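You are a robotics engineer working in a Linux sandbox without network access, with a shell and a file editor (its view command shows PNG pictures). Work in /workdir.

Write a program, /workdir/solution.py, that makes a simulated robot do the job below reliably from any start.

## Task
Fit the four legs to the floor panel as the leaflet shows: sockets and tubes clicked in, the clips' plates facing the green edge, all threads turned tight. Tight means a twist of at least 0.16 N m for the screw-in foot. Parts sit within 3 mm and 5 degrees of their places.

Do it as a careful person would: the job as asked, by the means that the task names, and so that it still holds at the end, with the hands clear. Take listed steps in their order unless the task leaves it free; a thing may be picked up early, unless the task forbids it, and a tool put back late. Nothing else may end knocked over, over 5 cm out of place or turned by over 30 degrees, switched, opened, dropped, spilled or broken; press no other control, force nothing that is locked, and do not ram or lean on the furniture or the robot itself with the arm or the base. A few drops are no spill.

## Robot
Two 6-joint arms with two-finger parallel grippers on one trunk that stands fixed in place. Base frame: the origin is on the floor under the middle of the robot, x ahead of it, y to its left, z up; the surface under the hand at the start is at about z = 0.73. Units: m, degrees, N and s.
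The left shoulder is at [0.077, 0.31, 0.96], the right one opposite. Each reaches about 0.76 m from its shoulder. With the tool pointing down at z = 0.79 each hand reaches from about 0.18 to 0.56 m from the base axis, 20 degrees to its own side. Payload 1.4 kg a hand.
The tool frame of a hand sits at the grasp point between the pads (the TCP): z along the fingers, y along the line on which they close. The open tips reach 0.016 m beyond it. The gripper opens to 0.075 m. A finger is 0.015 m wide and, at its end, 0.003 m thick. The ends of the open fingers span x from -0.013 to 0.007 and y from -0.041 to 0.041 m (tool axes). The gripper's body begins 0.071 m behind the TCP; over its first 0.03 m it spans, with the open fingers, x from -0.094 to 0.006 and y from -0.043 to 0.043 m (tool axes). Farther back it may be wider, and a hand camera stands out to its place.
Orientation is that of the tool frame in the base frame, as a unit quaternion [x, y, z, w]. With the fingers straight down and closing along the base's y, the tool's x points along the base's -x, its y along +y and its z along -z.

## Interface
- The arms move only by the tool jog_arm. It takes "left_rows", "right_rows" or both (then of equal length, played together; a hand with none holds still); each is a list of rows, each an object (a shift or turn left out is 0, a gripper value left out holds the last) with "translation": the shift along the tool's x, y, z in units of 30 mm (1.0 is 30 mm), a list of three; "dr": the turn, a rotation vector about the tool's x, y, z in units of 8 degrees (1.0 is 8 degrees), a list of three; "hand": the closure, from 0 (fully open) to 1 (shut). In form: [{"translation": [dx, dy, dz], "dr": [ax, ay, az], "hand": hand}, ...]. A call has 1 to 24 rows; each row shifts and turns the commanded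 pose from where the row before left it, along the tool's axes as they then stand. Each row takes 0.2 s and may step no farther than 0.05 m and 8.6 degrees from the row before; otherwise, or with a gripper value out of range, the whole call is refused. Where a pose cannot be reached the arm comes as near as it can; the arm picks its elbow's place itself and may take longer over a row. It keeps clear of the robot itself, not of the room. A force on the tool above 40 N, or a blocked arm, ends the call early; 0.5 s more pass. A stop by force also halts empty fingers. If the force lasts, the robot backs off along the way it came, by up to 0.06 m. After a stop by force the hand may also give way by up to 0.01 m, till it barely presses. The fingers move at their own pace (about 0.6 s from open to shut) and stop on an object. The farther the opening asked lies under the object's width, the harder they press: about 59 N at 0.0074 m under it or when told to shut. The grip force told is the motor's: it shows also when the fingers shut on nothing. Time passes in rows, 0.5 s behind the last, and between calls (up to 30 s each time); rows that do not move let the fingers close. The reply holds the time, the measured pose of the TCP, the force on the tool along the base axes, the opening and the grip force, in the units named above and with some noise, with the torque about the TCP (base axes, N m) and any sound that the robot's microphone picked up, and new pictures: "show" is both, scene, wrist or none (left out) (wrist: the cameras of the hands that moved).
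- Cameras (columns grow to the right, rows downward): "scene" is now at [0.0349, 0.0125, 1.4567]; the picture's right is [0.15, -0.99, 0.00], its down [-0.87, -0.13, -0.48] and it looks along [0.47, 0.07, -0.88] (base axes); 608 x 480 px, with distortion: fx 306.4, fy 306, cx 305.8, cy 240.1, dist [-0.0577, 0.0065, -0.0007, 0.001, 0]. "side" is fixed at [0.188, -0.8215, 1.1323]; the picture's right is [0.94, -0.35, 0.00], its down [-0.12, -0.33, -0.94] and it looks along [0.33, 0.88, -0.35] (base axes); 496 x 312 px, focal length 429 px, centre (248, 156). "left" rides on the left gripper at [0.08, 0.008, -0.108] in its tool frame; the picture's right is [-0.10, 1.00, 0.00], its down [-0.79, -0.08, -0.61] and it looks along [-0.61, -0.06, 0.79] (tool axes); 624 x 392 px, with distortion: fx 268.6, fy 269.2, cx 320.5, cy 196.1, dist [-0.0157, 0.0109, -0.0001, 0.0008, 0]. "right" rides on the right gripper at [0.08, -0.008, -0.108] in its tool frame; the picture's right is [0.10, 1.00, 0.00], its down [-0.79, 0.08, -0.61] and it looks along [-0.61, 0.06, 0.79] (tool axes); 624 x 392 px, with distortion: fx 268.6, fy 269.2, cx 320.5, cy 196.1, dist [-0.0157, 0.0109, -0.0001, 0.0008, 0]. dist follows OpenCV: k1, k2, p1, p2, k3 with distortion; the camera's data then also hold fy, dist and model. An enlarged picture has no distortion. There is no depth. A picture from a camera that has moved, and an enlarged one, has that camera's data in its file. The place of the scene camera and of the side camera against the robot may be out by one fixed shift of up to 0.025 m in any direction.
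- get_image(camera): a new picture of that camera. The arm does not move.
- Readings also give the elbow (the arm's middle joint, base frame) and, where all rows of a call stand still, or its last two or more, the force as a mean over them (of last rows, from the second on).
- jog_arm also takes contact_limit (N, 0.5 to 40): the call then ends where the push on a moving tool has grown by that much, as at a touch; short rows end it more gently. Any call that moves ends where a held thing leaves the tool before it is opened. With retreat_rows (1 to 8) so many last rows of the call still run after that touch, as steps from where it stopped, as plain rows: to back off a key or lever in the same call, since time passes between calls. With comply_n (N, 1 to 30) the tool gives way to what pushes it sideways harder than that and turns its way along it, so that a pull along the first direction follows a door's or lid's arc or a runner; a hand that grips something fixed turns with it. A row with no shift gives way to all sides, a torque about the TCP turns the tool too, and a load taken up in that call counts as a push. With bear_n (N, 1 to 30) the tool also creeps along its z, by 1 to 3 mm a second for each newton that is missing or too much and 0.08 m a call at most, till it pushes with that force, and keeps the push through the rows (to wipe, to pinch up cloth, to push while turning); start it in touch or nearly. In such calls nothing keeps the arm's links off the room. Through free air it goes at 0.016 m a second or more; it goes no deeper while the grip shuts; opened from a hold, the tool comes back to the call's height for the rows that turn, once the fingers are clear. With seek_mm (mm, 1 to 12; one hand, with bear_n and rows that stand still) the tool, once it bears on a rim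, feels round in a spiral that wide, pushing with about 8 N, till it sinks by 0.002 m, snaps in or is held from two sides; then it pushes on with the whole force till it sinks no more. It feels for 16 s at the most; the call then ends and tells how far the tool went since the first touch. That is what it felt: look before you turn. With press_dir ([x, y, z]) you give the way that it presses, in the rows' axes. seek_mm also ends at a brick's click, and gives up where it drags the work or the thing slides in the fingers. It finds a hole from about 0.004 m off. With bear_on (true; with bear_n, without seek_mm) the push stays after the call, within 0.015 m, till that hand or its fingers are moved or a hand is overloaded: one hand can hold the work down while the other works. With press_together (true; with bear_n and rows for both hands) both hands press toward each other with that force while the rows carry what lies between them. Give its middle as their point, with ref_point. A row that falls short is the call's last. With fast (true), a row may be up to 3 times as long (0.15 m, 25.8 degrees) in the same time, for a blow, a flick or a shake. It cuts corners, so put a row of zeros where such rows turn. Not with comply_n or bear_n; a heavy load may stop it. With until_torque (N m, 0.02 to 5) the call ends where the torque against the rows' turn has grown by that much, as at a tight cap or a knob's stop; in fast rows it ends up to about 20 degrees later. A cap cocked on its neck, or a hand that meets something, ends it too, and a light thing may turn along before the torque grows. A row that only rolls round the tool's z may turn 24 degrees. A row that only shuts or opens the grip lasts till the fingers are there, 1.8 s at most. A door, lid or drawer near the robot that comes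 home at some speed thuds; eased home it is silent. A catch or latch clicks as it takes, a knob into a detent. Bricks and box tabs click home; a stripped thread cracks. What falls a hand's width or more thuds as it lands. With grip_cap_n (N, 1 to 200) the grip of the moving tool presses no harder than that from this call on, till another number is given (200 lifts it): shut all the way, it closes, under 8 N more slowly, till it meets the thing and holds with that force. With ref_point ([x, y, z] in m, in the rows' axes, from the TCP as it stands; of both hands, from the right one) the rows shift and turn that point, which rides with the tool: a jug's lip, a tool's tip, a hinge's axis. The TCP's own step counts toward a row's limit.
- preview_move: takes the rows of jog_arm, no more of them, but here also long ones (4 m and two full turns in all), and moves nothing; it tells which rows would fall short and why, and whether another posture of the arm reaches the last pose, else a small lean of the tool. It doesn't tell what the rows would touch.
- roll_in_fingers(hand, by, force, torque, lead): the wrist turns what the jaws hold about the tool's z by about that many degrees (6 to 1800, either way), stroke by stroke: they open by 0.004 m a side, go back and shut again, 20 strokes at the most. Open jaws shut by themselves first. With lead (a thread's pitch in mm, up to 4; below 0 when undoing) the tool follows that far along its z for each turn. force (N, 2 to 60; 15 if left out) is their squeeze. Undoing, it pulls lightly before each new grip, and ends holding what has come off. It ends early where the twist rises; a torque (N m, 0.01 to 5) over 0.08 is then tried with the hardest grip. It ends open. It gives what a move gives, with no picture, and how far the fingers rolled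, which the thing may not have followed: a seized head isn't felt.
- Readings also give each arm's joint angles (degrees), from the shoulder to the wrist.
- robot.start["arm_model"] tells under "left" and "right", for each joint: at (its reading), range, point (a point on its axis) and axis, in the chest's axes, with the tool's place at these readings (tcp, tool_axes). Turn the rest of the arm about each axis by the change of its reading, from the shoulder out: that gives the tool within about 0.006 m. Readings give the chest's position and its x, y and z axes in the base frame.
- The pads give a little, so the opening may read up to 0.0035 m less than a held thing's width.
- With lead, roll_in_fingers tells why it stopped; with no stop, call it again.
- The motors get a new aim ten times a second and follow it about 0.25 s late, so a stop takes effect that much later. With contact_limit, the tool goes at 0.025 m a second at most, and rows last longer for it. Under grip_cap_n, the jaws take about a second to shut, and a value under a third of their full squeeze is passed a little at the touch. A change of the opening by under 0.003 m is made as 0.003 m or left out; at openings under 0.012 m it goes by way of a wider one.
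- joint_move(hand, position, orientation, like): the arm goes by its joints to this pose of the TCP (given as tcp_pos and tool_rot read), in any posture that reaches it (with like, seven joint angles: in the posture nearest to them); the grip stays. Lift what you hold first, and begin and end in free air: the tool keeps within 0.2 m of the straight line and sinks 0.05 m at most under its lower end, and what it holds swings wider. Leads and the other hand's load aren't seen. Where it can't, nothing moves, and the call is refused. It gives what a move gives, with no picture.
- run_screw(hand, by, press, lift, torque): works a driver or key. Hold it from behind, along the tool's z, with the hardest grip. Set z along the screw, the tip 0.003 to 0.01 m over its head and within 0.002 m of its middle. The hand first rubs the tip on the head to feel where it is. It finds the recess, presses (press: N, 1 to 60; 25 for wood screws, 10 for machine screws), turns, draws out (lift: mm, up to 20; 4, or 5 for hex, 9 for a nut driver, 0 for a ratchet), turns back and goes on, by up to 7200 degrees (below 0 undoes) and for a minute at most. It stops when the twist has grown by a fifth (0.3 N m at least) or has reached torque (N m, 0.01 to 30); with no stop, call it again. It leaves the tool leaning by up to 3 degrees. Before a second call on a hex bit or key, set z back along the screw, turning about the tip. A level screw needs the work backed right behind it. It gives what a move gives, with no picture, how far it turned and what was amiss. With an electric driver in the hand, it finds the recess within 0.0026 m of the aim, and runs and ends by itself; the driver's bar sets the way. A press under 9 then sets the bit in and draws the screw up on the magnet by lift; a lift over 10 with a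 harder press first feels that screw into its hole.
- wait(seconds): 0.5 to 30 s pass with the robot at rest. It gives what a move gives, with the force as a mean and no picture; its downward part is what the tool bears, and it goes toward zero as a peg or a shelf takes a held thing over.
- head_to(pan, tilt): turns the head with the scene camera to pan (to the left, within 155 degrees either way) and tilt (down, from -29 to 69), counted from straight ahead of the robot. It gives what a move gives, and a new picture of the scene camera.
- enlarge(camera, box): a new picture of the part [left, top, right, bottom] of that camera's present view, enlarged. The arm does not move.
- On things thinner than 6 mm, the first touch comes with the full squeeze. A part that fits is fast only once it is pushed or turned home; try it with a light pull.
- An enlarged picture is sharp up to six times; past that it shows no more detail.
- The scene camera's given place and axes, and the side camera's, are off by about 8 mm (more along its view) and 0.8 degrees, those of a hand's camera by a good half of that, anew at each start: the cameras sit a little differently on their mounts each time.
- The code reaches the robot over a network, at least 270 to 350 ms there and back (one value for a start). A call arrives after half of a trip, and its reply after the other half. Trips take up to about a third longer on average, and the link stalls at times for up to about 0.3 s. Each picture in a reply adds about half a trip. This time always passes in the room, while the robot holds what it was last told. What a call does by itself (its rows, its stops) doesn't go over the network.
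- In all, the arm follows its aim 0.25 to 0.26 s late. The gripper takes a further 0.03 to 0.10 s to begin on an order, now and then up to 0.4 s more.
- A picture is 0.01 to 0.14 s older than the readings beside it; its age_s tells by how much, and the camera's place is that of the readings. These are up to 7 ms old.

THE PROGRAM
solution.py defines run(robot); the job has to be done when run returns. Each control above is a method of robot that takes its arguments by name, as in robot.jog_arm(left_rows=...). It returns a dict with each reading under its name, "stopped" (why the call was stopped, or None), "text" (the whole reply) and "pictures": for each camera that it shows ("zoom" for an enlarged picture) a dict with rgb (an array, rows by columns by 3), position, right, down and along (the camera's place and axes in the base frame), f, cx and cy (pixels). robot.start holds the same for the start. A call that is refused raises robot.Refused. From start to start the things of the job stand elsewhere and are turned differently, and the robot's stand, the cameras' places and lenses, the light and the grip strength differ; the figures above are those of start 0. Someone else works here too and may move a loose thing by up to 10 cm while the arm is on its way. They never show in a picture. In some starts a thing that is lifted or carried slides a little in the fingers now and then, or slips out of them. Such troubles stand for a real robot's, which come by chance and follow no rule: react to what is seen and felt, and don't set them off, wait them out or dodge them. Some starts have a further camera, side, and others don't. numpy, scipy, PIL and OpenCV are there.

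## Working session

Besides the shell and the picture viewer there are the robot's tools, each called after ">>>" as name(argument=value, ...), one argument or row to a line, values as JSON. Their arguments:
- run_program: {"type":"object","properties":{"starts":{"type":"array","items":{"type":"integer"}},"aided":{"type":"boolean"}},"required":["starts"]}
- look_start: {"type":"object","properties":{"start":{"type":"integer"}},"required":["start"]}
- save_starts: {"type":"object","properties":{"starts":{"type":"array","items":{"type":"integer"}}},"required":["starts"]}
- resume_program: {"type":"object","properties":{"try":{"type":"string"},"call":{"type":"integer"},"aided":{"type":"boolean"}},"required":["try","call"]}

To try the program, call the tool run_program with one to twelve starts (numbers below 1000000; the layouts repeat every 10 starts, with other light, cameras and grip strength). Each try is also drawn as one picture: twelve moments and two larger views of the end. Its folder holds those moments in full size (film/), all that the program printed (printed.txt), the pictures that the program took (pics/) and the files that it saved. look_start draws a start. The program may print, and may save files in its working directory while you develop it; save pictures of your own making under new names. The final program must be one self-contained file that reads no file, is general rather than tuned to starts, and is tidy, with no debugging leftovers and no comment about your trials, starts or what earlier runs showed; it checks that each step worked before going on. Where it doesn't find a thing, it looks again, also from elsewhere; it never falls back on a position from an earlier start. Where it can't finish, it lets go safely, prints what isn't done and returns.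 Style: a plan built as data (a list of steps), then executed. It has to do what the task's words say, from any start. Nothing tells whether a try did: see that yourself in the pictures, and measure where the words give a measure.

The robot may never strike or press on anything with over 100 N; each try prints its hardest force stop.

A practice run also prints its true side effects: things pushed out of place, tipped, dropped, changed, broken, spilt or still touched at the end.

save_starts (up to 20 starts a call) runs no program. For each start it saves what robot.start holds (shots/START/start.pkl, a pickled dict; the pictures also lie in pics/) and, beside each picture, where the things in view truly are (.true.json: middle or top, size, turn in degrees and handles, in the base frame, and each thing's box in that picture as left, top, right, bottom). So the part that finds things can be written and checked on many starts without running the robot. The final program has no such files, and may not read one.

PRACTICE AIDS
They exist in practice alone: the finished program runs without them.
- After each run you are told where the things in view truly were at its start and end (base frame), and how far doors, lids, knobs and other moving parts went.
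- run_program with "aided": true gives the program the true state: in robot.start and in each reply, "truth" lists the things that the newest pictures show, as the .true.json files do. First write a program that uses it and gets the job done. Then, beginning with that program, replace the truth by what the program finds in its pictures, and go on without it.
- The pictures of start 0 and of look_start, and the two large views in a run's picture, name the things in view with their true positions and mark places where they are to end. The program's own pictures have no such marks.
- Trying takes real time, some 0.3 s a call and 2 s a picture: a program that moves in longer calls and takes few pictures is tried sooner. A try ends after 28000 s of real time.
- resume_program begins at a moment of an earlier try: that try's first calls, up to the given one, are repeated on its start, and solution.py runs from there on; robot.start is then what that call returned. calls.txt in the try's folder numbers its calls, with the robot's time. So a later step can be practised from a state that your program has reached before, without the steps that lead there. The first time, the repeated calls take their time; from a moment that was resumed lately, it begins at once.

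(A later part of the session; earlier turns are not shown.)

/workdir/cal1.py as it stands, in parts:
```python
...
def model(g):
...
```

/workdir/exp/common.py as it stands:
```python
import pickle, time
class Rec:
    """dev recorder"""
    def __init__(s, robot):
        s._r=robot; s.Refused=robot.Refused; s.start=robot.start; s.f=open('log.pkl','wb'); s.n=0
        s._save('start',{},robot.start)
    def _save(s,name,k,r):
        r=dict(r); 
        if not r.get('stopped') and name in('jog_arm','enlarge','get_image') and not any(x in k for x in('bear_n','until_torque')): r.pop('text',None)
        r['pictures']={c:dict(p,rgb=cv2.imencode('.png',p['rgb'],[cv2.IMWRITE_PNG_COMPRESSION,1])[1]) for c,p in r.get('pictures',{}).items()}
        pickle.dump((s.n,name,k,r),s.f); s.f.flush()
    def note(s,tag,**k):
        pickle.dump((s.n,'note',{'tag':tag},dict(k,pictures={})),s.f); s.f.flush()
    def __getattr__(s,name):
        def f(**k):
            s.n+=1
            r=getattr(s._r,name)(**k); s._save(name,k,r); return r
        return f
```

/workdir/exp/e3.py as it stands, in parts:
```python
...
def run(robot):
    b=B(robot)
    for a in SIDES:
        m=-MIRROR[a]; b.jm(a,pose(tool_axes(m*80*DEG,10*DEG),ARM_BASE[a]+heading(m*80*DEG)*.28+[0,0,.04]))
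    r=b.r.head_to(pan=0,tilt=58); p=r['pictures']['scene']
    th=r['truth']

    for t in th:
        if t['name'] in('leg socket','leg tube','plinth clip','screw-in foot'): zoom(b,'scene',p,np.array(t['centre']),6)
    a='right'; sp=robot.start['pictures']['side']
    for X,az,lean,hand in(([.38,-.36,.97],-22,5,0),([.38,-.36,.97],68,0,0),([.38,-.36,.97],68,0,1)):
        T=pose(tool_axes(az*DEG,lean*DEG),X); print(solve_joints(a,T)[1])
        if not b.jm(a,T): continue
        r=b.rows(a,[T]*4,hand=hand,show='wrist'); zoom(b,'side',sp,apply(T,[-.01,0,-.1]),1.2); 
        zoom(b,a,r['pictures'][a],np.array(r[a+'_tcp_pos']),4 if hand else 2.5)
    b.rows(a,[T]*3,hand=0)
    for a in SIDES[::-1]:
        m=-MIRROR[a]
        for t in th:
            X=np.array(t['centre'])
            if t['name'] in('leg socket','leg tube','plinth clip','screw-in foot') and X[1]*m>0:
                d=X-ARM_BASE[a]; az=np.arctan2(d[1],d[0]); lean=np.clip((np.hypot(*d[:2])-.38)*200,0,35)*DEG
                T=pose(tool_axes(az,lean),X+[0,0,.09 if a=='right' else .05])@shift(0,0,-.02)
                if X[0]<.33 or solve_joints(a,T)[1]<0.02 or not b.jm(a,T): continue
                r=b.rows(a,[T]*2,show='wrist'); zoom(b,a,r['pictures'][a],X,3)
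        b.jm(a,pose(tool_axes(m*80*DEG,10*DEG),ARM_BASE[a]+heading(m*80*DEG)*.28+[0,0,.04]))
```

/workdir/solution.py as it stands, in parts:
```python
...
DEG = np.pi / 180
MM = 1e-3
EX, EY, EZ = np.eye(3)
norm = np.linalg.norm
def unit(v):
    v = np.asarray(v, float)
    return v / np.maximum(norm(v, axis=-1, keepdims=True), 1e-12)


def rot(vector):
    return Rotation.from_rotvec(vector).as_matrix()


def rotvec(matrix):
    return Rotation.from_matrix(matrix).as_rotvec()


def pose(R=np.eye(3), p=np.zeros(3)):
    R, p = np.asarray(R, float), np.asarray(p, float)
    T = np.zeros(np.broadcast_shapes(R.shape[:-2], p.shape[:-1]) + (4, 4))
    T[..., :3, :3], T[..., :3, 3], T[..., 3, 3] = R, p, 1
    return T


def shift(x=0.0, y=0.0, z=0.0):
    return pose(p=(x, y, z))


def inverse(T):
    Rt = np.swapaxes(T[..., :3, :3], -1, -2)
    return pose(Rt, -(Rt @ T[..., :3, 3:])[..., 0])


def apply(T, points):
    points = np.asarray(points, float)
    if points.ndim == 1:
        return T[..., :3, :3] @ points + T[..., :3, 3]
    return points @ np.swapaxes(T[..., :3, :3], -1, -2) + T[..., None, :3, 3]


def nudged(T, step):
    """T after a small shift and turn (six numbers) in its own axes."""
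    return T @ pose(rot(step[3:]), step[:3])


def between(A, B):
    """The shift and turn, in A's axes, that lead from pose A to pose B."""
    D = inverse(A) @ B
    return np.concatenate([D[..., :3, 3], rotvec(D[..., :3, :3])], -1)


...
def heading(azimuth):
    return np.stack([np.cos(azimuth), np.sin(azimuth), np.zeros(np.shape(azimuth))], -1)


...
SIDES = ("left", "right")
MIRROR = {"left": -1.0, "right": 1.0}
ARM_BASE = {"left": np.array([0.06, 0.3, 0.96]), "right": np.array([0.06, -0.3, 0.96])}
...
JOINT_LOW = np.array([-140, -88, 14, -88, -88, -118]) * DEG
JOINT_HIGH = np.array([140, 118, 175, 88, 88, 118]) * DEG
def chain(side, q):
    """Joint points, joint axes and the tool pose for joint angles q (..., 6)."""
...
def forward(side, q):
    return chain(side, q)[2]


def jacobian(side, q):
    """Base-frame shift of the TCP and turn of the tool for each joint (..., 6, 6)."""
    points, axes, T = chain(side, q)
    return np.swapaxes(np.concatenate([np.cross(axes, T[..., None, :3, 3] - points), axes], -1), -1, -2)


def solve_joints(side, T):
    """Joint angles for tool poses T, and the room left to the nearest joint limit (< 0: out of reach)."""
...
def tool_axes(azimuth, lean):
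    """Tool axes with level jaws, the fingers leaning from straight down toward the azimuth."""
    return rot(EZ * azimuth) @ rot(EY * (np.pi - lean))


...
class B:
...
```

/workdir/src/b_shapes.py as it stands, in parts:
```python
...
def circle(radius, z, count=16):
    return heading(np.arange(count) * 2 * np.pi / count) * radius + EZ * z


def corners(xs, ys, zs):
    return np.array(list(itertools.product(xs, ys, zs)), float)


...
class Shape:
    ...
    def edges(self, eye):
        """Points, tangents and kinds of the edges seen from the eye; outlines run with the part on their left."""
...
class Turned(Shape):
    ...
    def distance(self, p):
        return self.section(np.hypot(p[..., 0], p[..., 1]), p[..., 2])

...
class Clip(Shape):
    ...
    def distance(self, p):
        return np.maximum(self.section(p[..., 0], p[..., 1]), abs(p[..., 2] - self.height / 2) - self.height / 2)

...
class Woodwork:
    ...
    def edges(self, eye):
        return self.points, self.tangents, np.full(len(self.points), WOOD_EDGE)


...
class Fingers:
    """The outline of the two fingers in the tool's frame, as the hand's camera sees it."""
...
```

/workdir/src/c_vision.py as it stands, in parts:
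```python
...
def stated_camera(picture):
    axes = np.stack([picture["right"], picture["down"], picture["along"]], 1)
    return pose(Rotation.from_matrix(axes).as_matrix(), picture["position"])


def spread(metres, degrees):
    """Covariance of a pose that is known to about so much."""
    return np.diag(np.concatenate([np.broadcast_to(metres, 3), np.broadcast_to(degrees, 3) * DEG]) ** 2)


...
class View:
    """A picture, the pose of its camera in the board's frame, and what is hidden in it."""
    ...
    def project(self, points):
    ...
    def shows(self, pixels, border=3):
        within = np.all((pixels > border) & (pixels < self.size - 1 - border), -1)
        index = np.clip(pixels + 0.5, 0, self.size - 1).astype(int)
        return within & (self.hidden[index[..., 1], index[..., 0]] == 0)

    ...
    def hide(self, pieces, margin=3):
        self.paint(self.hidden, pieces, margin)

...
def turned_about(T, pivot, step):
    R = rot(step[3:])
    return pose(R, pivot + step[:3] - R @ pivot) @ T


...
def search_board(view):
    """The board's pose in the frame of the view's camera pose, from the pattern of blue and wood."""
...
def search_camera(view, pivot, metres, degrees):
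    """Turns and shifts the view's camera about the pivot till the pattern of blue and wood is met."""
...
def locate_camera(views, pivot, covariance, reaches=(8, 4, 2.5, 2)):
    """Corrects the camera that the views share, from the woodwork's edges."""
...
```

```bash
cd /workdir
cat > src/d_world.py <<'E'
# --------------------------------------------------------------------------------------
# Keeping clear: the hand and arm as balls, the bench as boxes
# --------------------------------------------------------------------------------------

OPEN = 0.075
PAD = np.array([-3, 0, 6]) * MM                     # the point between the pads that a part's axis is put on
FINGER_BALLS = np.array([(x, r, z, r) for z, r, xs in (
    (14.5, 1.5, (-4.5, 0, 5)), (7, 2, (-10, -3, 4.5)), (-3, 2.5, (-18, -7, 4.5)), (-14, 3.5, (-25, -11, 4)),
    (-28, 6, (-33, -16, 2)), (-44, 11, (-48, -26, -3)), (-58, 12, (-80, -56, -30, -4))) for x in xs]) * MM
HAND_BALLS = np.array([(x, y, -84, 20) for x in (-76, -44, -12) for y in (-30, 0, 30)]
                      + [(-44, 0, -120, 33), (-44, 0, -165, 36), (15, 0, -130, 13), (40, 0, -130, 13),
                         (65, 0, -128, 15), (89, 0, -122, 25)]) * MM
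PART_BALLS = {kind: np.array(balls) * MM for kind, balls in {
    "socket": [(0, 0, 8, 29)], "tube": [(0, 0, z, 19) for z in (12, 36, 60, 84)],
    "foot": [(0, 0, 7, 26), (0, 0, -14, 12)], "clip": [(0, 0, 9, 22), (-24, 0, 9, 23)]}.items()}


def hand_balls(width):
    finger = FINGER_BALLS + [0, width / 2, 0, 0]
    return np.concatenate([finger, finger * [1, -1, 1, 1], HAND_BALLS])


def hand_pieces(width):
    """The fingers and the gripper's body as convex pieces in the tool's frame."""
    cuts = [corners((x0, x1), (0, thick), (z,)) * MM + EY * width / 2
            for z, x0, x1, thick in ((16, -6, 6.5, 2.5), (-13, -28, 7.5, 7), (-45, -52, 8, 22), (-66, -94, 8, 22))]
    finger = [np.concatenate(pair) for pair in zip(cuts, cuts[1:])]
    return finger + [piece * [1, -1, 1] for piece in finger] + [corners((-96, 8), (-60, 60), (-100, -60)) * MM]


def link_balls(joints):
    """Balls along the upper arm, forearm and wrist, from the joints' points (..., 6, 3)."""
    spans = ((1, 2, (0.35, 0.7, 1.0), 0.055), (2, 3, (0.25, 0.5, 0.75, 1.0), 0.045), (3, 4, (0.5,), 0.042))
    centres = [joints[..., a, :] * (1 - t) + joints[..., b, :] * t for a, b, ts, _ in spans for t in ts]
    return np.stack(centres, -2), np.array([radius for _, _, ts, radius in spans for _ in ts])


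def slab(x0, x1, y0, y1, top, bottom=0.68):
    low, high = np.array([x0, y0, bottom]), np.array([x1, y1, top])
    return pose(p=(low + high) / 2), (high - low) / 2


LEAFLET = (shift(0.236, 0.13, TABLE_TOP) @ pose(rot(EY * 27 * DEG)) @ shift(0.05, 0, 0.15), np.array([0.05, 0.24, 0.16]))
TOOL_STAND = slab(0.218, 0.31, -0.365, -0.175, 0.965)
ROBOT_BODY = (slab(-0.17, 0.172, -0.45, 0.45, 0.86, 0.78), slab(-0.05, 0.05, -0.05, 0.05, 1.6))


@dataclass(eq=False)
class Part:
    kind: str
    pose: np.ndarray
    state: str = "loose"                            # loose, held, placed (in its place, not yet home) or fitted
    leg: int = None

    @property
    def shape(self):
        return SHAPES[self.kind]

    @property
    def middle(self):
        return apply(self.pose, self.shape.middle)

    @property
    def pieces(self):
        return [apply(self.pose, piece) for piece in self.shape.pieces]


def gap_to_part(part, centres, radii):
    """The gap from each ball to the part; for far balls only a bound."""
    gap = norm(centres - part.middle, axis=-1) - part.shape.radius
    near = gap - radii < 0.05
    gap[near] = part.shape.distance(apply(inverse(part.pose), centres[near]))
    return gap - radii


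class Bench:
    """What stands round the robot, in the board's frame."""

    def __init__(self, base):
        self.parts = []
        self.floor = [slab(*block) for block in (TABLE, BOARD, PANEL, *RACKS)]
        self.tall = [LEAFLET, TOOL_STAND] + [(base @ T, half) for T, half in ROBOT_BODY]

    def gap(self, centres, radii, skip=(), tall_margin=0.012):
        """The least gap between each set of balls (..., balls, 3) and everything but the skipped parts."""
        centres = centres.astype(np.float32)
        gap = np.full(centres.shape[:-1], 0.08, np.float32)
        low, high = centres.reshape(-1, 3).min(0) - 0.13, centres.reshape(-1, 3).max(0) + 0.13
        for boxes, margin in ((self.floor, 0), (self.tall, tall_margin)):
            for T, half in boxes:
                beyond = abs((centres - T[:3, 3].astype(np.float32)) @ T[:3, :3].astype(np.float32)) - half.astype(np.float32)
                a, b, c = np.moveaxis(beyond, -1, 0)
                outside = np.sqrt(np.maximum(a, 0) ** 2 + np.maximum(b, 0) ** 2 + np.maximum(c, 0) ** 2)
                gap = np.minimum(gap, outside + np.minimum(np.maximum(np.maximum(a, b), c), 0) - radii - margin)
        for part in self.parts:
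            if part.state != "held" and part not in skip and np.all((part.middle > low) & (part.middle < high)):
                gap = np.minimum(gap, gap_to_part(part, centres, radii))
        return gap.min(-1)


E
cat > src/e_arm.py <<'E'
# --------------------------------------------------------------------------------------
# One arm: where it truly is, and how to move it
# --------------------------------------------------------------------------------------

STIFFNESS = np.array([80, 80, 80, 10, 10, 10.0])    # N m / rad
MOST_DEFLECTION = 9.6 * DEG                         # beyond this a joint counts as blocked
ROW_SHIFT, ROW_TURN = 0.048, 8.3 * DEG


class Trouble(Exception):
    """A step went wrong; what is known of the bench may be out of date."""


class Calibration:
    """The true poses of the tool and its camera for given joint readings, learnt from the camera's fixes.

    The unknowns are the pose of the robot's base, an offset for each joint and the camera's mount.
    """
    PRIOR = np.concatenate([[0.015] * 3, np.array([0.5, 0.5, 1, 0.7, 1, 1, 3, 3, 3]) * DEG, [0.005] * 3, [0.45 * DEG] * 3])
    PLAY = spread(0.8 * MM, 0.2)                    # what the model leaves unexplained

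    def __init__(self, side, base, mount):
        self.side, self.base, self.mount = side, base, mount
        self.x = np.zeros(18)
        self.covariance = np.diag(self.PRIOR ** 2)
        self.fixes = []
        self.mount_fix = None
        self.local = np.eye(4)

    def _tool(self, q, x):
        return nudged(self.base, x[:6]) @ forward(self.side, q + x[6:12])

    def _camera(self, q, x):
        return self._tool(q, x) @ nudged(self.mount, x[12:])

    def tool(self, q):
        return self.local @ self._tool(q, self.x)

    def camera(self, q):
        return self.local @ self._camera(q, self.x)

    def lens(self):
        """The camera's pose in the tool's frame."""
        return nudged(self.mount, self.x[12:])

    def joints(self, T):
        q, room = solve_joints(self.side, inverse(self.local @ nudged(self.base, self.x[:6])) @ T)
        q = q - self.x[6:12]
        return q, np.minimum(room, np.minimum(q - JOINT_LOW, JOINT_HIGH - q).min(-1))

    def skeleton(self, q):
        points, _, T = chain(self.side, q + self.x[6:12])
        base = self.local @ nudged(self.base, self.x[:6])
        return apply(base, points), base @ T

    @staticmethod
    def _mismatch(A, B, pivot):
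        """The shift of the pivot and the turn about it that carry pose A to pose B."""
        D = B @ inverse(A)
        return np.concatenate([(D[..., :3, :3] @ pivot[..., None])[..., 0] + D[..., :3, 3] - pivot, rotvec(D[..., :3, :3])], -1)

    def doubt(self, q, pivot):
        """Covariance of the camera's pose, as a shift of the pivot and a turn about it."""
        camera = self._camera(q, self.x)
        J = np.stack([self._mismatch(camera, self._camera(q, self.x + 1e-5 * e), pivot) for e in np.eye(18)], 1) / 1e-5
        return J @ self.covariance @ J.T + self.PLAY

    def learn_mount(self, lens, covariance):
        self.mount_fix = (lens, np.linalg.cholesky(np.linalg.inv(covariance)).T)
        self._solve()

    def learn(self, q, camera, pivot, covariance):
        self.fixes = self.fixes[:6] + self.fixes[6:][-24:]
        self.fixes.append((q, camera, pivot, np.linalg.cholesky(np.linalg.inv(covariance + 3 * self.PLAY)).T))
        self._solve()
        rest = self._mismatch(self._camera(q, self.x), camera, pivot)
        self.local = turned_about(np.eye(4), pivot, 3 * self.PLAY @ np.linalg.solve(3 * self.PLAY + covariance, rest))

    def _solve(self):
        fixes = [np.array(column) for column in zip(*self.fixes)]

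        def errors(x):
            out = [x / self.PRIOR]
            if self.mount_fix:
                lens, weight = self.mount_fix
                out.append(weight @ self._mismatch(nudged(self.mount, x[12:]), lens, np.zeros(3)))
            if fixes:
                q, cameras, pivots, weights = fixes
                e = (weights @ self._mismatch(self._camera(q, x), cameras, pivots)[..., None])[..., 0]
                out.append((e * trust[:, None]).ravel())
            return np.concatenate(out)

        trust = np.ones(len(self.fixes))
        for _ in range(3):
            now = errors(self.x)
            J = np.stack([errors(self.x + 1e-6 * e) - now for e in np.eye(18)], 1) / 1e-6
            self.covariance = np.linalg.inv(J.T @ J)
            self.x = self.x - self.covariance @ J.T @ now
            if len(trust) > 3:
                trust = 1 / np.hypot(1, norm(errors(self.x)[-6 * len(trust):].reshape(-1, 6), axis=1) / trust / 4)


class Arm:
    """Moves one arm. The joints are soft and stick, so each aim leads the wanted angle by the friction's lag."""

    def __init__(self, robot, side, base):
        self.robot, self.side = robot, side
        self.reply = self.q = self.width = self.force = self.picture = None
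        self._read(robot.start)
        mount = inverse(forward(side, self.q)) @ stated_camera(robot.start["pictures"][side])
        self.model = Calibration(side, base, mount)
        self.aim, self.goal = self.q.copy(), self.q.copy()
        self.drag = np.zeros(6)                     # the way each joint last moved
        self.lag = np.array([0.25, 1.0, 1.0, 0.9, 0.8, 0.6]) * DEG
        self.sag = np.zeros(6)
        self.load = np.zeros(6)                     # joint torques that press on the work
        self.opening = OPEN
        self.held, self.grip = None, None           # the part in the fingers and its pose in the tool's frame
        self.sounds = []

    def _read(self, reply):
        j, m = np.radians(reply[f"{self.side}_joint angles"]), MIRROR[self.side]
        q = np.array([m * j[0], j[1], j[3], j[4], m * (j[5] - np.pi / 2), m * j[6]])
        miss = reply[f"{self.side}_tcp_pos"] - forward(self.side, q)[:3, 3]
        q[:3] += np.linalg.lstsq(jacobian(self.side, q)[:3, :3], miss, rcond=0.02)[0]
        self.reply, self.q, self.width = reply, q, reply[f"{self.side}_width"]
        self.force = np.array(reply.get(f"{self.side}_mean force", reply[f"{self.side}_wrist_force"]))
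        self.picture = reply.get("pictures", {}).get(self.side)

    @property
    def tool(self):
        return self.model.tool(self.q)

    @property
    def wanted(self):
        return self.model.tool(self.goal)

    def balls(self, q, width=None):
        """Centres and radii of the balls that make up the arm, its hand and what it holds."""
        joints, T = self.model.skeleton(q)
        hand = hand_balls(self.width if width is None else width)
        if self.held:
            part = PART_BALLS[self.held.kind]
            hand = np.concatenate([hand, np.column_stack([apply(self.grip, part[:, :3]), part[:, 3]])])
        links, radii = link_balls(joints)
        return np.concatenate([apply(T, hand[:, :3]), links], -2), np.concatenate([hand[:, 3], radii])

    def jump(self, q):
        """Goes to joint angles q by the robot's own planner; this also makes the commanded pose known again."""
        T = forward(self.side, q)
        self._read(self.robot.joint_move(hand=self.side, position=T[:3, 3].tolist(),
                                         orientation=Rotation.from_matrix(T[:3, :3]).as_quat().tolist()))
        self.aim, self.goal = q.copy(), q.copy()
        self.drag, self.load = np.zeros(6), np.zeros(6)

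    def _rows(self, aims, openings):
        rows, last = [], self.aim
        for aim, opening in zip(aims, openings):
            for count in itertools.count(1):
                between_aims = np.linspace(last, aim, count + 1)
                poses = forward(self.side, between_aims)
                steps = between(poses[:-1], poses[1:])
                if norm(steps[:, :3], axis=1).max() < ROW_SHIFT and norm(steps[:, 3:], axis=1).max() < ROW_TURN:
                    break
            rows += [(a, {"translation": (s[:3] / 0.03).tolist(), "dr": (s[3:] / (8 * DEG)).tolist(),
                          "hand": float(np.clip(1 - opening / OPEN, 0, 1))}) for a, s in zip(between_aims[1:], steps)]
            last = aim
        return rows

    def send(self, aims, openings=None, show=False, **options):
        """Plays joint aims as rows. Raises Trouble, with the arm at rest, where the robot ends the call early."""
        rows = self._rows(aims, [self.opening] * len(aims) if openings is None else openings)
        calls = np.array_split(np.arange(len(rows)), -(-len(rows) // 24))
        for call in calls:
            extra = {"show": "wrist"} if show and call is calls[-1] else {}
            reply = self.robot.jog_arm(**{f"{self.side}_rows": [rows[i][1] for i in call]}, **extra, **options)
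            self._read(reply)
            self.aim, self.opening = rows[call[-1]][0], OPEN * (1 - rows[call[-1]][1]["hand"])
            self.sounds += [str(value) for key, value in reply.items() if "sound" in key or "heard" in key]
            short = [str(value) for key, value in reply.items() if "out of reach" in key]
            if reply["stopped"] or short:
                self.jump(self.q)
                raise Trouble(f"the {self.side} arm stopped: {reply['stopped'] or short[0]}")

    def aims_for(self, path, loads=None):
        """Joint aims that take the arm along a path of joint angles, with the given joint torques on the work."""
        aims = []
        for i, q in enumerate(path):
            self.drag = np.clip(self.drag + (q - self.goal) / (0.03 * DEG), -1, 1)
            self.goal = np.array(q)
            self.load = self.load if loads is None else loads[i]
            aims.append(q + self.lag * self.drag + self.sag + self.load / STIFFNESS)
        return aims

    def follow(self, path, rest=2, **options):
        aims = self.aims_for(path)
        self.send(aims + aims[-1:] * rest, **options)

    def line_to(self, T, step=0.012):
        """Joint angles along the straight way from the wanted pose to pose T."""
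        start = self.wanted
        way = between(start, T)
        count = int(max(norm(way[:3]), norm(way[3:]) * 0.15) / step) + 1
        q, room = self.model.joints(np.array([nudged(start, way * (i + 1) / count) for i in range(count)]))
        if room.min() < 0:
            raise Trouble(f"the {self.side} arm cannot reach that far")
        return q

    def glide(self, T, step=0.012, **options):
        self.follow(self.line_to(T, step), **options)

    def settle(self, T, point, within=0.7 * MM, tries=4, show=False):
        """Brings the tool to pose T in free air, till the point (in the tool's frame) is near enough its place."""
        q, room = self.model.joints(T)
        if room < 0:
            raise Trouble(f"the {self.side} arm cannot reach that far")
        for _ in range(tries):
            miss = apply(T, point) - apply(self.tool, point)
            if norm(miss * [1, 1, 0.4]) < within and norm(between(self.tool, T)[3:]) < 0.7 * DEG:
                break
            lever = np.array([0.5, 0.5, 0.4, 0.25, 0.2, 0.05])
            off = abs(q - self.q) * lever > 0.3 * within
            behind = np.clip((self.aim - self.q - self.sag) / self.lag, -1, 1)
            self.sag += np.where(abs(behind) >= 1, self.aim - self.q - self.sag - self.lag * behind, 0) * 0.5
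            self.drag = np.where(off, np.sign(q - self.q), self.drag * 0.5)
            self.goal = q
            self.follow([q], rest=2, show=show)
            off &= (q - self.q) * self.drag < 0
            self.lag = np.where(off, self.lag - 0.5 * abs(q - self.q), self.lag).clip(0.1 * DEG, 2.5 * DEG)
        self.goal = q

    def grasp(self, opening, force=200, show=False):
        """Moves the fingers, with the arm at rest."""
        self.send([self.aim] * 3, [opening] * 3, show=show, grip_cap_n=force)


E
cat > src/f_move.py <<'E'
# --------------------------------------------------------------------------------------
# Getting about and looking
# --------------------------------------------------------------------------------------

def park_joints(side):
    azimuth = -MIRROR[side] * 80 * DEG
    return solve_joints(side, pose(tool_axes(azimuth, 10 * DEG), ARM_BASE[side] + heading(azimuth) * 0.28 + EZ * 0.04))[0]


def gap_between(centres, radii, others, other_radii):
    gaps = norm(centres[..., :, None, :] - others[..., None, :, :], axis=-1) - radii[:, None] - other_radii
    return gaps.min((-1, -2))


class Cell:
    """The robot at its bench: both arms, the head's camera and what is known of the parts."""

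    def __init__(self, robot):
        self.robot = robot
        self.arms = {side: Arm(robot, side, np.eye(4)) for side in SIDES}
        self.bench = None
        self.head = None

    def other(self, arm):
        return self.arms[SIDES[arm.side == SIDES[0]]]

    # ---- ways through free air

    def _way(self, arm, corners_, width):
        """Samples a path through joint angles; returns them, the gap at each and the motion between them."""
        path = [corners_[0][None]]
        for a, b in zip(corners_, corners_[1:]):
            path.append(np.linspace(a, b, int(abs(b - a).max() / (5 * DEG)) + 3)[1:])
        path = np.concatenate(path)
        centres, radii = arm.balls(path, width)
        gaps = self.bench.gap(centres, radii)
        others, other_radii = self.other(arm).balls(self.other(arm).q)
        if norm(centres[:, -10:, None] - others[-10:], axis=-1).min() < 0.45:
            gaps = np.minimum(gaps, gap_between(centres, radii, others, other_radii))
        return path, gaps, norm(np.diff(centres, axis=0), axis=-1).max(1)

    def route(self, arm, q, width):
        """The quickest clear path to joint angles q, in rows that are the shorter the closer things are."""
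        def raised(joints):
            T = arm.model.tool(joints)
            inward = unit((apply(arm.model.base, ARM_BASE[arm.side]) - T[:3, 3]) * [1, 1, 0])
            moves = [EZ * 0.05, EZ * 0.11, EZ * 0.05 + inward * 0.04, EZ * 0.12 + inward * 0.07, -T[:3, 2] * 0.07]
            options, room = arm.model.joints(pose(p=np.array(moves)) @ T)
            return [[]] + [[option] for option in options[room > 3 * DEG]]

        ups, downs = raised(arm.goal), raised(q)
        high = np.array([(arm.goal[0] + q[0]) / 2, 5 * DEG, 85 * DEG, 55 * DEG, 0, (arm.goal[5] + q[5]) / 2])
        rounds = [[[]], [a + b for a, b in zip(ups[1:], downs[1:])], [a + b for a in ups for b in downs],
                  [a + [high] + b for a in ups for b in downs]]
        best = (np.inf, None, None, 0)
        for vias in rounds:
            for via in vias:
                path, gaps, moves = self._way(arm, [arm.goal, *via, q], width)
                travelled = np.concatenate([[0], np.cumsum(moves)])
                needed = np.minimum(np.minimum(gaps[0] + 0.25 * travelled, gaps[-1] + 0.25 * (travelled[-1] - travelled)), 0.02)
                lack = max(0, (needed - 3 * MM - gaps).max())
                times = np.concatenate([[0], np.cumsum(moves / np.clip(np.minimum(gaps[1:], gaps[:-1]), 0.012, 0.055))])
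                cost = times[-1] + 3000 * lack
                if cost < best[0] and (lack == 0 or gaps[1:-1].min() > min(gaps[0], gaps[-1], 6 * MM) - MM):
                    best = (cost, path, times, lack)
            if best[1] is not None and best[3] == 0:
                break
        _, path, times, _ = best
        if path is None:
            raise Trouble(f"no clear way for the {arm.side} arm")
        ticks = np.linspace(0, times[-1], int(times[-1]) + 2)
        ticks = np.concatenate([ticks[1:-1], [ticks[-1] - 0.3 * ticks[1]], ticks[-1:]])
        return np.stack([np.interp(ticks, times, column) for column in path.T], 1)

    def travel(self, arm, q, opening=None, **options):
        arm.model.local = np.eye(4)
        path = self.route(arm, q, None if opening is None else max(arm.width, opening))
        arm.opening = arm.opening if opening is None else opening
        arm.follow(path, **options)

    def travel_to(self, arm, T, **options):
        arm.model.local = np.eye(4)
        q, room = arm.model.joints(T)
        if room < 0:
            raise Trouble(f"the {arm.side} arm cannot reach that far")
        self.travel(arm, q, **options)

    def park(self, arm):
        if abs(arm.goal - park_joints(arm.side)).max() > DEG:
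            self.travel(arm, park_joints(arm.side), rest=0)

    # ---- the hands' cameras

    def hide_hands(self, view, own=None, keep=None):
        for arm in self.arms.values():
            tool = view.camera @ inverse(arm.model.lens()) if arm is own else arm.tool
            if arm is own or (tool[:3, 3] - view.eye) @ view.camera[:3, 2] > 0.12:
                view.hide([apply(tool, piece) for piece in hand_pieces(arm.width)], int(view.focal[0] / 130) + 1)
                if arm.held and arm.held is not keep:
                    view.hide([apply(tool @ arm.grip, piece) for piece in arm.held.shape.pieces], int(view.focal[0] / 50))
        return view

    def hide_parts(self, view, keep=None):
        """Hides the parts that lie about; with a part to keep, only those nearer to the camera than it."""
        limit = np.inf if keep is None else norm(keep.middle - view.eye)
        for part in self.bench.parts:
            ahead = (part.middle - view.eye) @ view.camera[:3, 2]
            if part.state != "held" and part is not keep and ahead > 0.06 and norm(part.middle - view.eye) < limit:
                view.hide(part.pieces, int(view.focal[0] * 1.5 * MM / ahead) + 1)
        return view

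    def wrist_view(self, arm):
        if arm.picture is None:
            arm.send([arm.aim] * 2, show=True)
        return View(arm.picture, arm.model.camera(arm.q))

    def enlarged(self, name, view, points, border=1.25):
        """An enlarged picture from the view's camera that shows the points."""
        pixels = view.project(points)
        low, high = pixels.min(0), pixels.max(0)
        half = view.size * np.clip(((high - low) / view.size).max() * border, 1 / 6, 1) / 2
        middle = np.clip((low + high) / 2, half, view.size - half)
        box = np.round(np.concatenate([middle - half, middle + half])).astype(int).tolist()
        return View(self.robot.enlarge(camera=name, box=box)["pictures"]["zoom"], view.camera)

    def fix_mount(self, arm):
        """Finds the camera's true place on the hand from the outline of the open fingers."""
        view = self.wrist_view(arm)
        view.camera = arm.model.mount
        doubt = spread(0.005, 0.45)
        fits = [fit(Fingers(arm.width), [view], pose(p=view.camera[:3, 2] * depth), doubt, (16, 10, 6, 3, 2),
                    pivot=view.eye, in_pixels=True, expected=np.eye(4)) for depth in (0, -0.008, 0.008)]
        best = max(fits, key=lambda f: f.support[0])
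        if best.support[0] > 0.75:
            arm.model.learn_mount(inverse(best.pose) @ arm.model.mount, spread(0.4 * MM, 3.0))
        return best.support[0] > 0.75

    def fix(self, arm):
        """Corrects where the hand is from the woodwork in its picture. Returns whether that worked."""
        view = self.wrist_view(arm)
        pivot = apply(arm.tool, EZ * 0.04)
        doubt = arm.model.doubt(arm.q, pivot)
        size = np.sqrt(np.trace(doubt[:3, :3])) + 0.15 * np.sqrt(np.trace(doubt[3:, 3:]))
        self.hide_hands(view, arm)
        if size > 0.012:
            search_camera(view, pivot, np.sqrt(doubt[0, 0]), np.sqrt(doubt[3, 3]) / DEG)
        self.hide_parts(view)
        found = locate_camera([view], pivot, 4 * doubt + spread(0.002, 0.5), (12, 8, 5, 3, 2) if size > 0.005 else (6, 4, 2.5, 2))
        good = found.support[0] > 0.55 and found.support[0] * found.count[0] > 30
        if good:
            arm.model.learn(arm.q, view.camera, pivot, found.covariance)
        self.note("fix", arm, view, found)
        return good

    def note(self, *what):
        pass

    # ---- the head's camera

    def find_board(self):
        for side, arm in self.arms.items():
            arm.jump(park_joints(side))
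        for pan, tilt in ((0, 58), (12, 52), (-12, 62), (0, 45)):
            picture = self.robot.head_to(pan=pan, tilt=tilt)["pictures"]["scene"]
            view = View(picture, stated_camera(picture))
            board = search_board(view)
            if board is None:
                continue
            view.camera = inverse(board) @ view.camera
            if locate_camera([view], EZ * 0.75, spread(0.02, 2), (5, 3, 2)).support[0] > 0.4:
                board = stated_camera(picture) @ inverse(view.camera)
                yaw = np.arctan2(board[1, 0], board[0, 0])
                base = inverse(pose(rot(EZ * yaw), apply(board, EZ * 0.75) * [1, 1, 0]))
                self.bench, self.head = Bench(base), view
                for arm in self.arms.values():
                    arm.model.base = base
                return
        raise Trouble("the kit's board is not to be seen")

    def calibrate(self, arm):
        """Shows the board to the hand's camera from several postures."""
        m = -MIRROR[arm.side]
        shoulder = apply(arm.model.base, ARM_BASE[arm.side])
        mounted = False
        for y, reach, lean, turn, tilt in ((0.2, 0.37, 0, 0, 0), (0.05, 0.42, 5, -60, 20), (0.25, 0.40, 5, 60, -15),
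                                           (0.05, 0.48, 25, 0, 0), (0.3, 0.36, -10, -20, 10), (0.15, 0.4, 0, 30, 0)):
            if mounted and len(arm.model.fixes) >= 4:
                break
            toward = np.array([0, m * y, 0]) - shoulder
            azimuth = np.arctan2(toward[1], toward[0])
            axes = tool_axes(azimuth, lean * DEG) @ rot(EX * m * tilt * DEG) @ rot(EZ * m * turn * DEG)
            self.travel_to(arm, pose(axes, shoulder + heading(azimuth) * reach - EZ * 0.025), show=True, rest=3)
            mounted = mounted or self.fix_mount(arm)
            self.fix(arm)
        if len(arm.model.fixes) < 2:
            raise Trouble(f"the {arm.side} hand's camera cannot make out the board")


E
cat > exp/dbg.py <<'E'
import os
START=int(os.getcwd().split('start')[-1]) if 'start' in os.getcwd() else 0
np.set_printoptions(precision=4,suppress=True,linewidth=200)
PANELS={0:(.476,.11),1:(.476,-.04),2:(.526,.06),3:(.476,.11),4:(.426,.06),5:(.426,.01),6:(.476,.11),7:(.476,-.09),8:(.476,.01),9:(.426,.11)}
ORIGIN=np.array([PANELS[START%10][0]-.001,PANELS[START%10][1],0])
KINDS={'leg socket':'socket','leg tube':'tube','plinth clip':'clip','screw-in foot':'foot'}
def six(d): return '(%s mm, %s deg)'%(' '.join('%.1f'%x for x in d[:3]*1e3),' '.join('%.1f'%x for x in d[3:]/DEG))
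def mm(p): return '('+' '.join('%.1f'%(x*1e3) for x in p)+')'
def dg(p): return '('+' '.join('%.2f'%(x/DEG) for x in p)+')'
def overlay(view,shape,T,im=None):
    if im is None:
        im=(255*(view.rgb/255.)**.6).astype(np.uint8); im[view.hidden>0]=im[view.hidden>0]*[1,.8,1]
    P,t,K=shape.edges(apply(inverse(T),view.eye)); uv=view.project(apply(T,P)); ok=view.shows(uv)
    for (u,v),k in zip(uv[ok],K[ok]): cv2.circle(im,(int(u*8),int(v*8)),6,[(255,0,0),(0,255,0),(255,255,0),(255,0,255)][k],-1,cv2.LINE_AA,3)
    return im
def dump(name,im): os.makedirs('dbg',exist_ok=True); cv2.imwrite('dbg/'+name+'.jpg',im[...,::-1],[cv2.IMWRITE_JPEG_QUALITY,90])
def truth_parts(reply):
    out=[]
    for t in reply['truth']:
        if t['name'] in KINDS:
            k=KINDS[t['name']]; R=rot(EZ*t['yaw']*DEG)
            out.append((Part(k,pose(R,np.array(t['centre'])-ORIGIN-R@SHAPES[k].middle)),t))
    return out
E
cat > exp/e5.py <<'E'
def note(self,tag,*a):
    if tag=='fix':
        arm,view,f=a; dump('%03d_fix'%self.robot.n,overlay(view,WOODWORK,np.eye(4)))
        print('  fix n%d t%.0f'%(self.robot.n,arm.reply['time']),'sup %.2f/%d'%(f.support[0],f.count[0]),'surprise',six(Calibration._mismatch(np.eye(4),f.pose,arm.tool[:3,3])),'sd',six(np.sqrt(np.diag(f.covariance))),'local',six(Calibration._mismatch(np.eye(4),arm.model.local,arm.tool[:3,3])))
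Cell.note=note
def run(robot):
    robot=Rec(robot); c=Cell(robot); c.find_board()
    c.bench.parts=[p for p,t in truth_parts(robot.head_to(pan=0,tilt=58))]
    for arm in c.arms.values():
        c.calibrate(arm); print(arm.side,six(arm.model.x[:6]),dg(arm.model.x[6:12]),six(arm.model.x[12:]))
        m=-MIRROR[arm.side]; sh=apply(arm.model.base,ARM_BASE[arm.side])
        for X,lean in(([-.065,m*.1,.8],10),([.085,m*.1,.8],30),([.085,0,.8],40),([-.065,0,.8],20)):
            d=X-sh; T=pose(tool_axes(np.arctan2(d[1],d[0]),lean*DEG),X)
            c.travel_to(arm,T,show=True); print('arrive',mm(T[:3,3]-arm.tool[:3,3]),dg(arm.goal-arm.q),'drag',arm.drag.round(1)); c.fix(arm)
            for i in range(4):
                n=robot.n; arm.settle(T,EZ*.03,tries=1)
                if n==robot.n: break
                print('   settle',mm(apply(T,EZ*.03)-apply(arm.tool,EZ*.03)),dg(arm.goal-arm.q),'drag',arm.drag.round(1),'lag',dg(arm.lag),'sag',dg(arm.sag))
            c.fix(arm)
            arm.glide(shift(0,0,-.015)@T,.004); print('   down',mm(apply(arm.wanted,EZ*.03)-apply(arm.tool,EZ*.03)),dg(arm.goal-arm.q),'drag',arm.drag.round(1)); c.fix(arm)
        c.park(arm)
E
cat > mk.sh <<'E'
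#!/bin/bash
# mk.sh expfile... : build solution.py from src + dev helpers
cd /workdir; cat src/*.py exp/common.py exp/dbg.py "$@" > solution.py; python -m py_compile solution.py
E
chmod +x mk.sh; ./mk.sh exp/e5.py
```

```text
(no output)
```

>>> run_program(
  starts=[8],
  aided=true,
)

```text
start 8: the program ran to its end; ended at 161 s after 76 calls; force stops 0; side effects: none; picture: runs/010_start8/film.png
truly, at the start (base frame, m): plinth clip middle [0.564, 0.353, 0.748], turned -70.0 degrees; plinth clip middle [0.625, 0.219, 0.748], turned 156.0 degrees; leg socket middle [0.315, 0.279, 0.757], turned 92.0 degrees; leg tube middle [0.306, 0.017, 0.755], turned -29.0 degrees; screw-in foot middle [0.535, -0.215, 0.762], turned -90.0 degrees; leg socket middle [0.545, 0.435, 0.757], turned 106.0 degrees; leg tube middle [0.302, -0.094, 0.755], turned 150.0 degrees; screw-in foot middle [0.375, -0.384, 0.758], turned 133.0 degrees; leg socket middle [0.649, 0.341, 0.757], turned -57.0 degrees; leg tube middle [0.488, -0.3, 0.755], turned -179.0 degrees; screw-in foot middle [0.481, -0.512, 0.749], turned 105.0 degrees; leg socket middle [0.302, 0.203, 0.757], turned -87.0 degrees; leg tube middle [0.554, -0.429, 0.755], turned -78.0 degrees; screw-in foot middle [0.616, -0.289, 0.758], turned 165.0 degrees
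truly, at the end (base frame, m): plinth clip middle [0.564, 0.353, 0.748], turned -70.0 degrees; plinth clip middle [0.625, 0.219, 0.748], turned 156.0 degrees; leg socket middle [0.315, 0.279, 0.757], turned 92.0 degrees; leg tube middle [0.306, 0.017, 0.755], turned -29.0 degrees; screw-in foot middle [0.535, -0.215, 0.762], turned -90.0 degrees; leg socket middle [0.545, 0.435, 0.757], turned 106.0 degrees; leg tube middle [0.302, -0.094, 0.755], turned 150.0 degrees; screw-in foot middle [0.375, -0.384, 0.758], turned 133.0 degrees; leg socket middle [0.649, 0.341, 0.757], turned -57.0 degrees; leg tube middle [0.488, -0.3, 0.755], turned -179.0 degrees; screw-in foot middle [0.481, -0.512, 0.749], turned 105.0 degrees; leg socket middle [0.302, 0.203, 0.757], turned -87.0 degrees; leg tube middle [0.554, -0.429, 0.755], turned -78.0 degrees; screw-in foot middle [0.616, -0.289, 0.758], turned 165.0 degrees
truly, parts that move: way bar (green end pushed in: it drives in; red: o slides from -5 (shut) to 5 (open) mm: 5 at the start, 5 to 5 on the way, 5 at the end
 -0.1 deg) sd (0.3 0.1 0.2 mm, 0.1 0.1 0.1 deg) local (-0.6 -1.1 -0.5 mm, -0.1 0.0 0.1 deg)
   settle (1.0 1.8 3.1) (0.08 -0.20 -0.09 -0.15 -0.02 0.06) drag [ 1.  -1.   1.  -1.  -0.1  0.5] lag (0.13 0.94 0.60 0.44 0.48 0.60) sag (-0.11 0.34 0.47 -0.57 0.00 0.00)
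   settle (-1.3 0.5 1.4) (0.12 -0.19 -0.06 0.45 0.08 0.06) drag [ 1.  -1.  -1.  -1.  -0.   0.2] lag (0.13 0.94 0.60 0.21 0.48 0.60) sag (-0.07 0.24 0.47 -0.65 0.00 0.00)
   settle (-1.4 0.5 1.3) (0.09 -0.18 -0.07 0.45 -0.02 0.06) drag [ 1.  -1.  -1.   1.   1.   0.1] lag (0.13 0.94 0.60 0.21 0.48 0.60) sag (-0.01 0.14 0.44 -0.65 0.00 0.00)
   settle (-1.5 0.3 1.1) (0.08 -0.20 -0.02 0.45 -0.02 0.06) drag [ 1.  -1.  -1.   1.   0.5  0.1] lag (0.13 0.94 0.60 0.21 0.48 0.60) sag (0.03 0.05 0.41 -0.42 0.00 0.00)
  fix n64 t135 sup 0.96/108 surprise (0.0 1.1 0.8 mm, 0.1 -0.1 0.1 deg) sd (0.3 0.2 0.2 mm, 0.1 0.1 0.1 deg) local (-0.6 -1.8 -1.0 mm, -0.2 0.2 -0.0 deg)
   down (0.9 2.1 -1.1) (0.08 0.55 -0.78 0.13 -0.10 0.14) drag [ 1.  1.  1. -1.  1.  1.]
  fix n66 t139 sup 0.92/116 surprise (-1.4 0.1 -0.9 mm, -0.2 0.0 -0.0 deg) sd (0.3 0.1 0.2 mm, 0.1 0.1 0.1 deg) local (0.6 -1.6 0.0 mm, -0.0 0.1 -0.0 deg)
arrive (2.7 1.2 0.6) (-0.11 0.53 -1.13 0.56 -0.12 -0.22) drag [ 1.   1.   1.  -1.   1.   0.7]
  fix n67 t142 sup 0.92/184 surprise (-0.8 1.0 0.0 mm, 0.2 -0.1 0.1 deg) sd (0.1 0.2 0.2 mm, 0.0 0.1 0.0 deg) local (0.7 -0.7 0.0 mm, -0.2 0.1 -0.1 deg)
   settle (2.9 2.2 3.4) (-0.01 -0.06 -0.61 0.11 -0.00 -0.13) drag [ 0.5  1.  -1.   1.  -1.   0.4] lag (0.13 0.91 0.60 0.21 0.48 0.60) sag (0.03 0.32 0.41 -0.36 0.00 0.00)
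   settle (2.3 2.0 2.5) (0.02 0.05 -0.64 0.21 -0.00 -0.13) drag [ 0.2 -1.  -1.   1.  -0.5  0.2] lag (0.13 0.89 0.60 0.21 0.48 0.60) sag (0.03 0.32 0.10 -0.30 -0.00 0.00)
   settle (2.4 1.5 2.6) (-0.07 -0.03 -0.49 0.11 -0.10 -0.13) drag [ 0.1  1.  -1.   1.  -0.2  0.1] lag (0.13 0.87 0.60 0.21 0.48 0.60) sag (0.03 0.32 -0.22 -0.20 -0.00 0.00)
   settle (-2.4 -1.3 -1.3) (0.07 -0.03 0.28 0.21 -0.00 -0.13) drag [-1. -1. -1.  1. -1.  0.] lag (0.10 0.87 0.46 0.21 0.48 0.60) sag (0.03 0.32 -0.47 -0.15 -0.00 0.00)
  fix n72 t150 sup 0.95/192 surprise (0.3 -0.0 0.0 mm, 0.1 0.1 -0.0 deg) sd (0.1 0.2 0.2 mm, 0.0 0.1 0.0 deg) local (0.4 -0.5 0.0 mm, -0.3 0.0 -0.0 deg)
   down (-2.0 -2.0 -4.8) (-0.02 0.51 0.08 0.09 -0.05 -0.20) drag [-1.  1.  1. -1. -1.  1.]
  fix n74 t153 sup 0.94/170 surprise (-0.8 -0.3 -0.2 mm, -0.1 0.0 -0.1 deg) sd (0.1 0.2 0.2 mm, 0.0 0.1 0.0 deg) local (1.0 -0.2 0.2 mm, -0.2 -0.0 0.0 deg)
```

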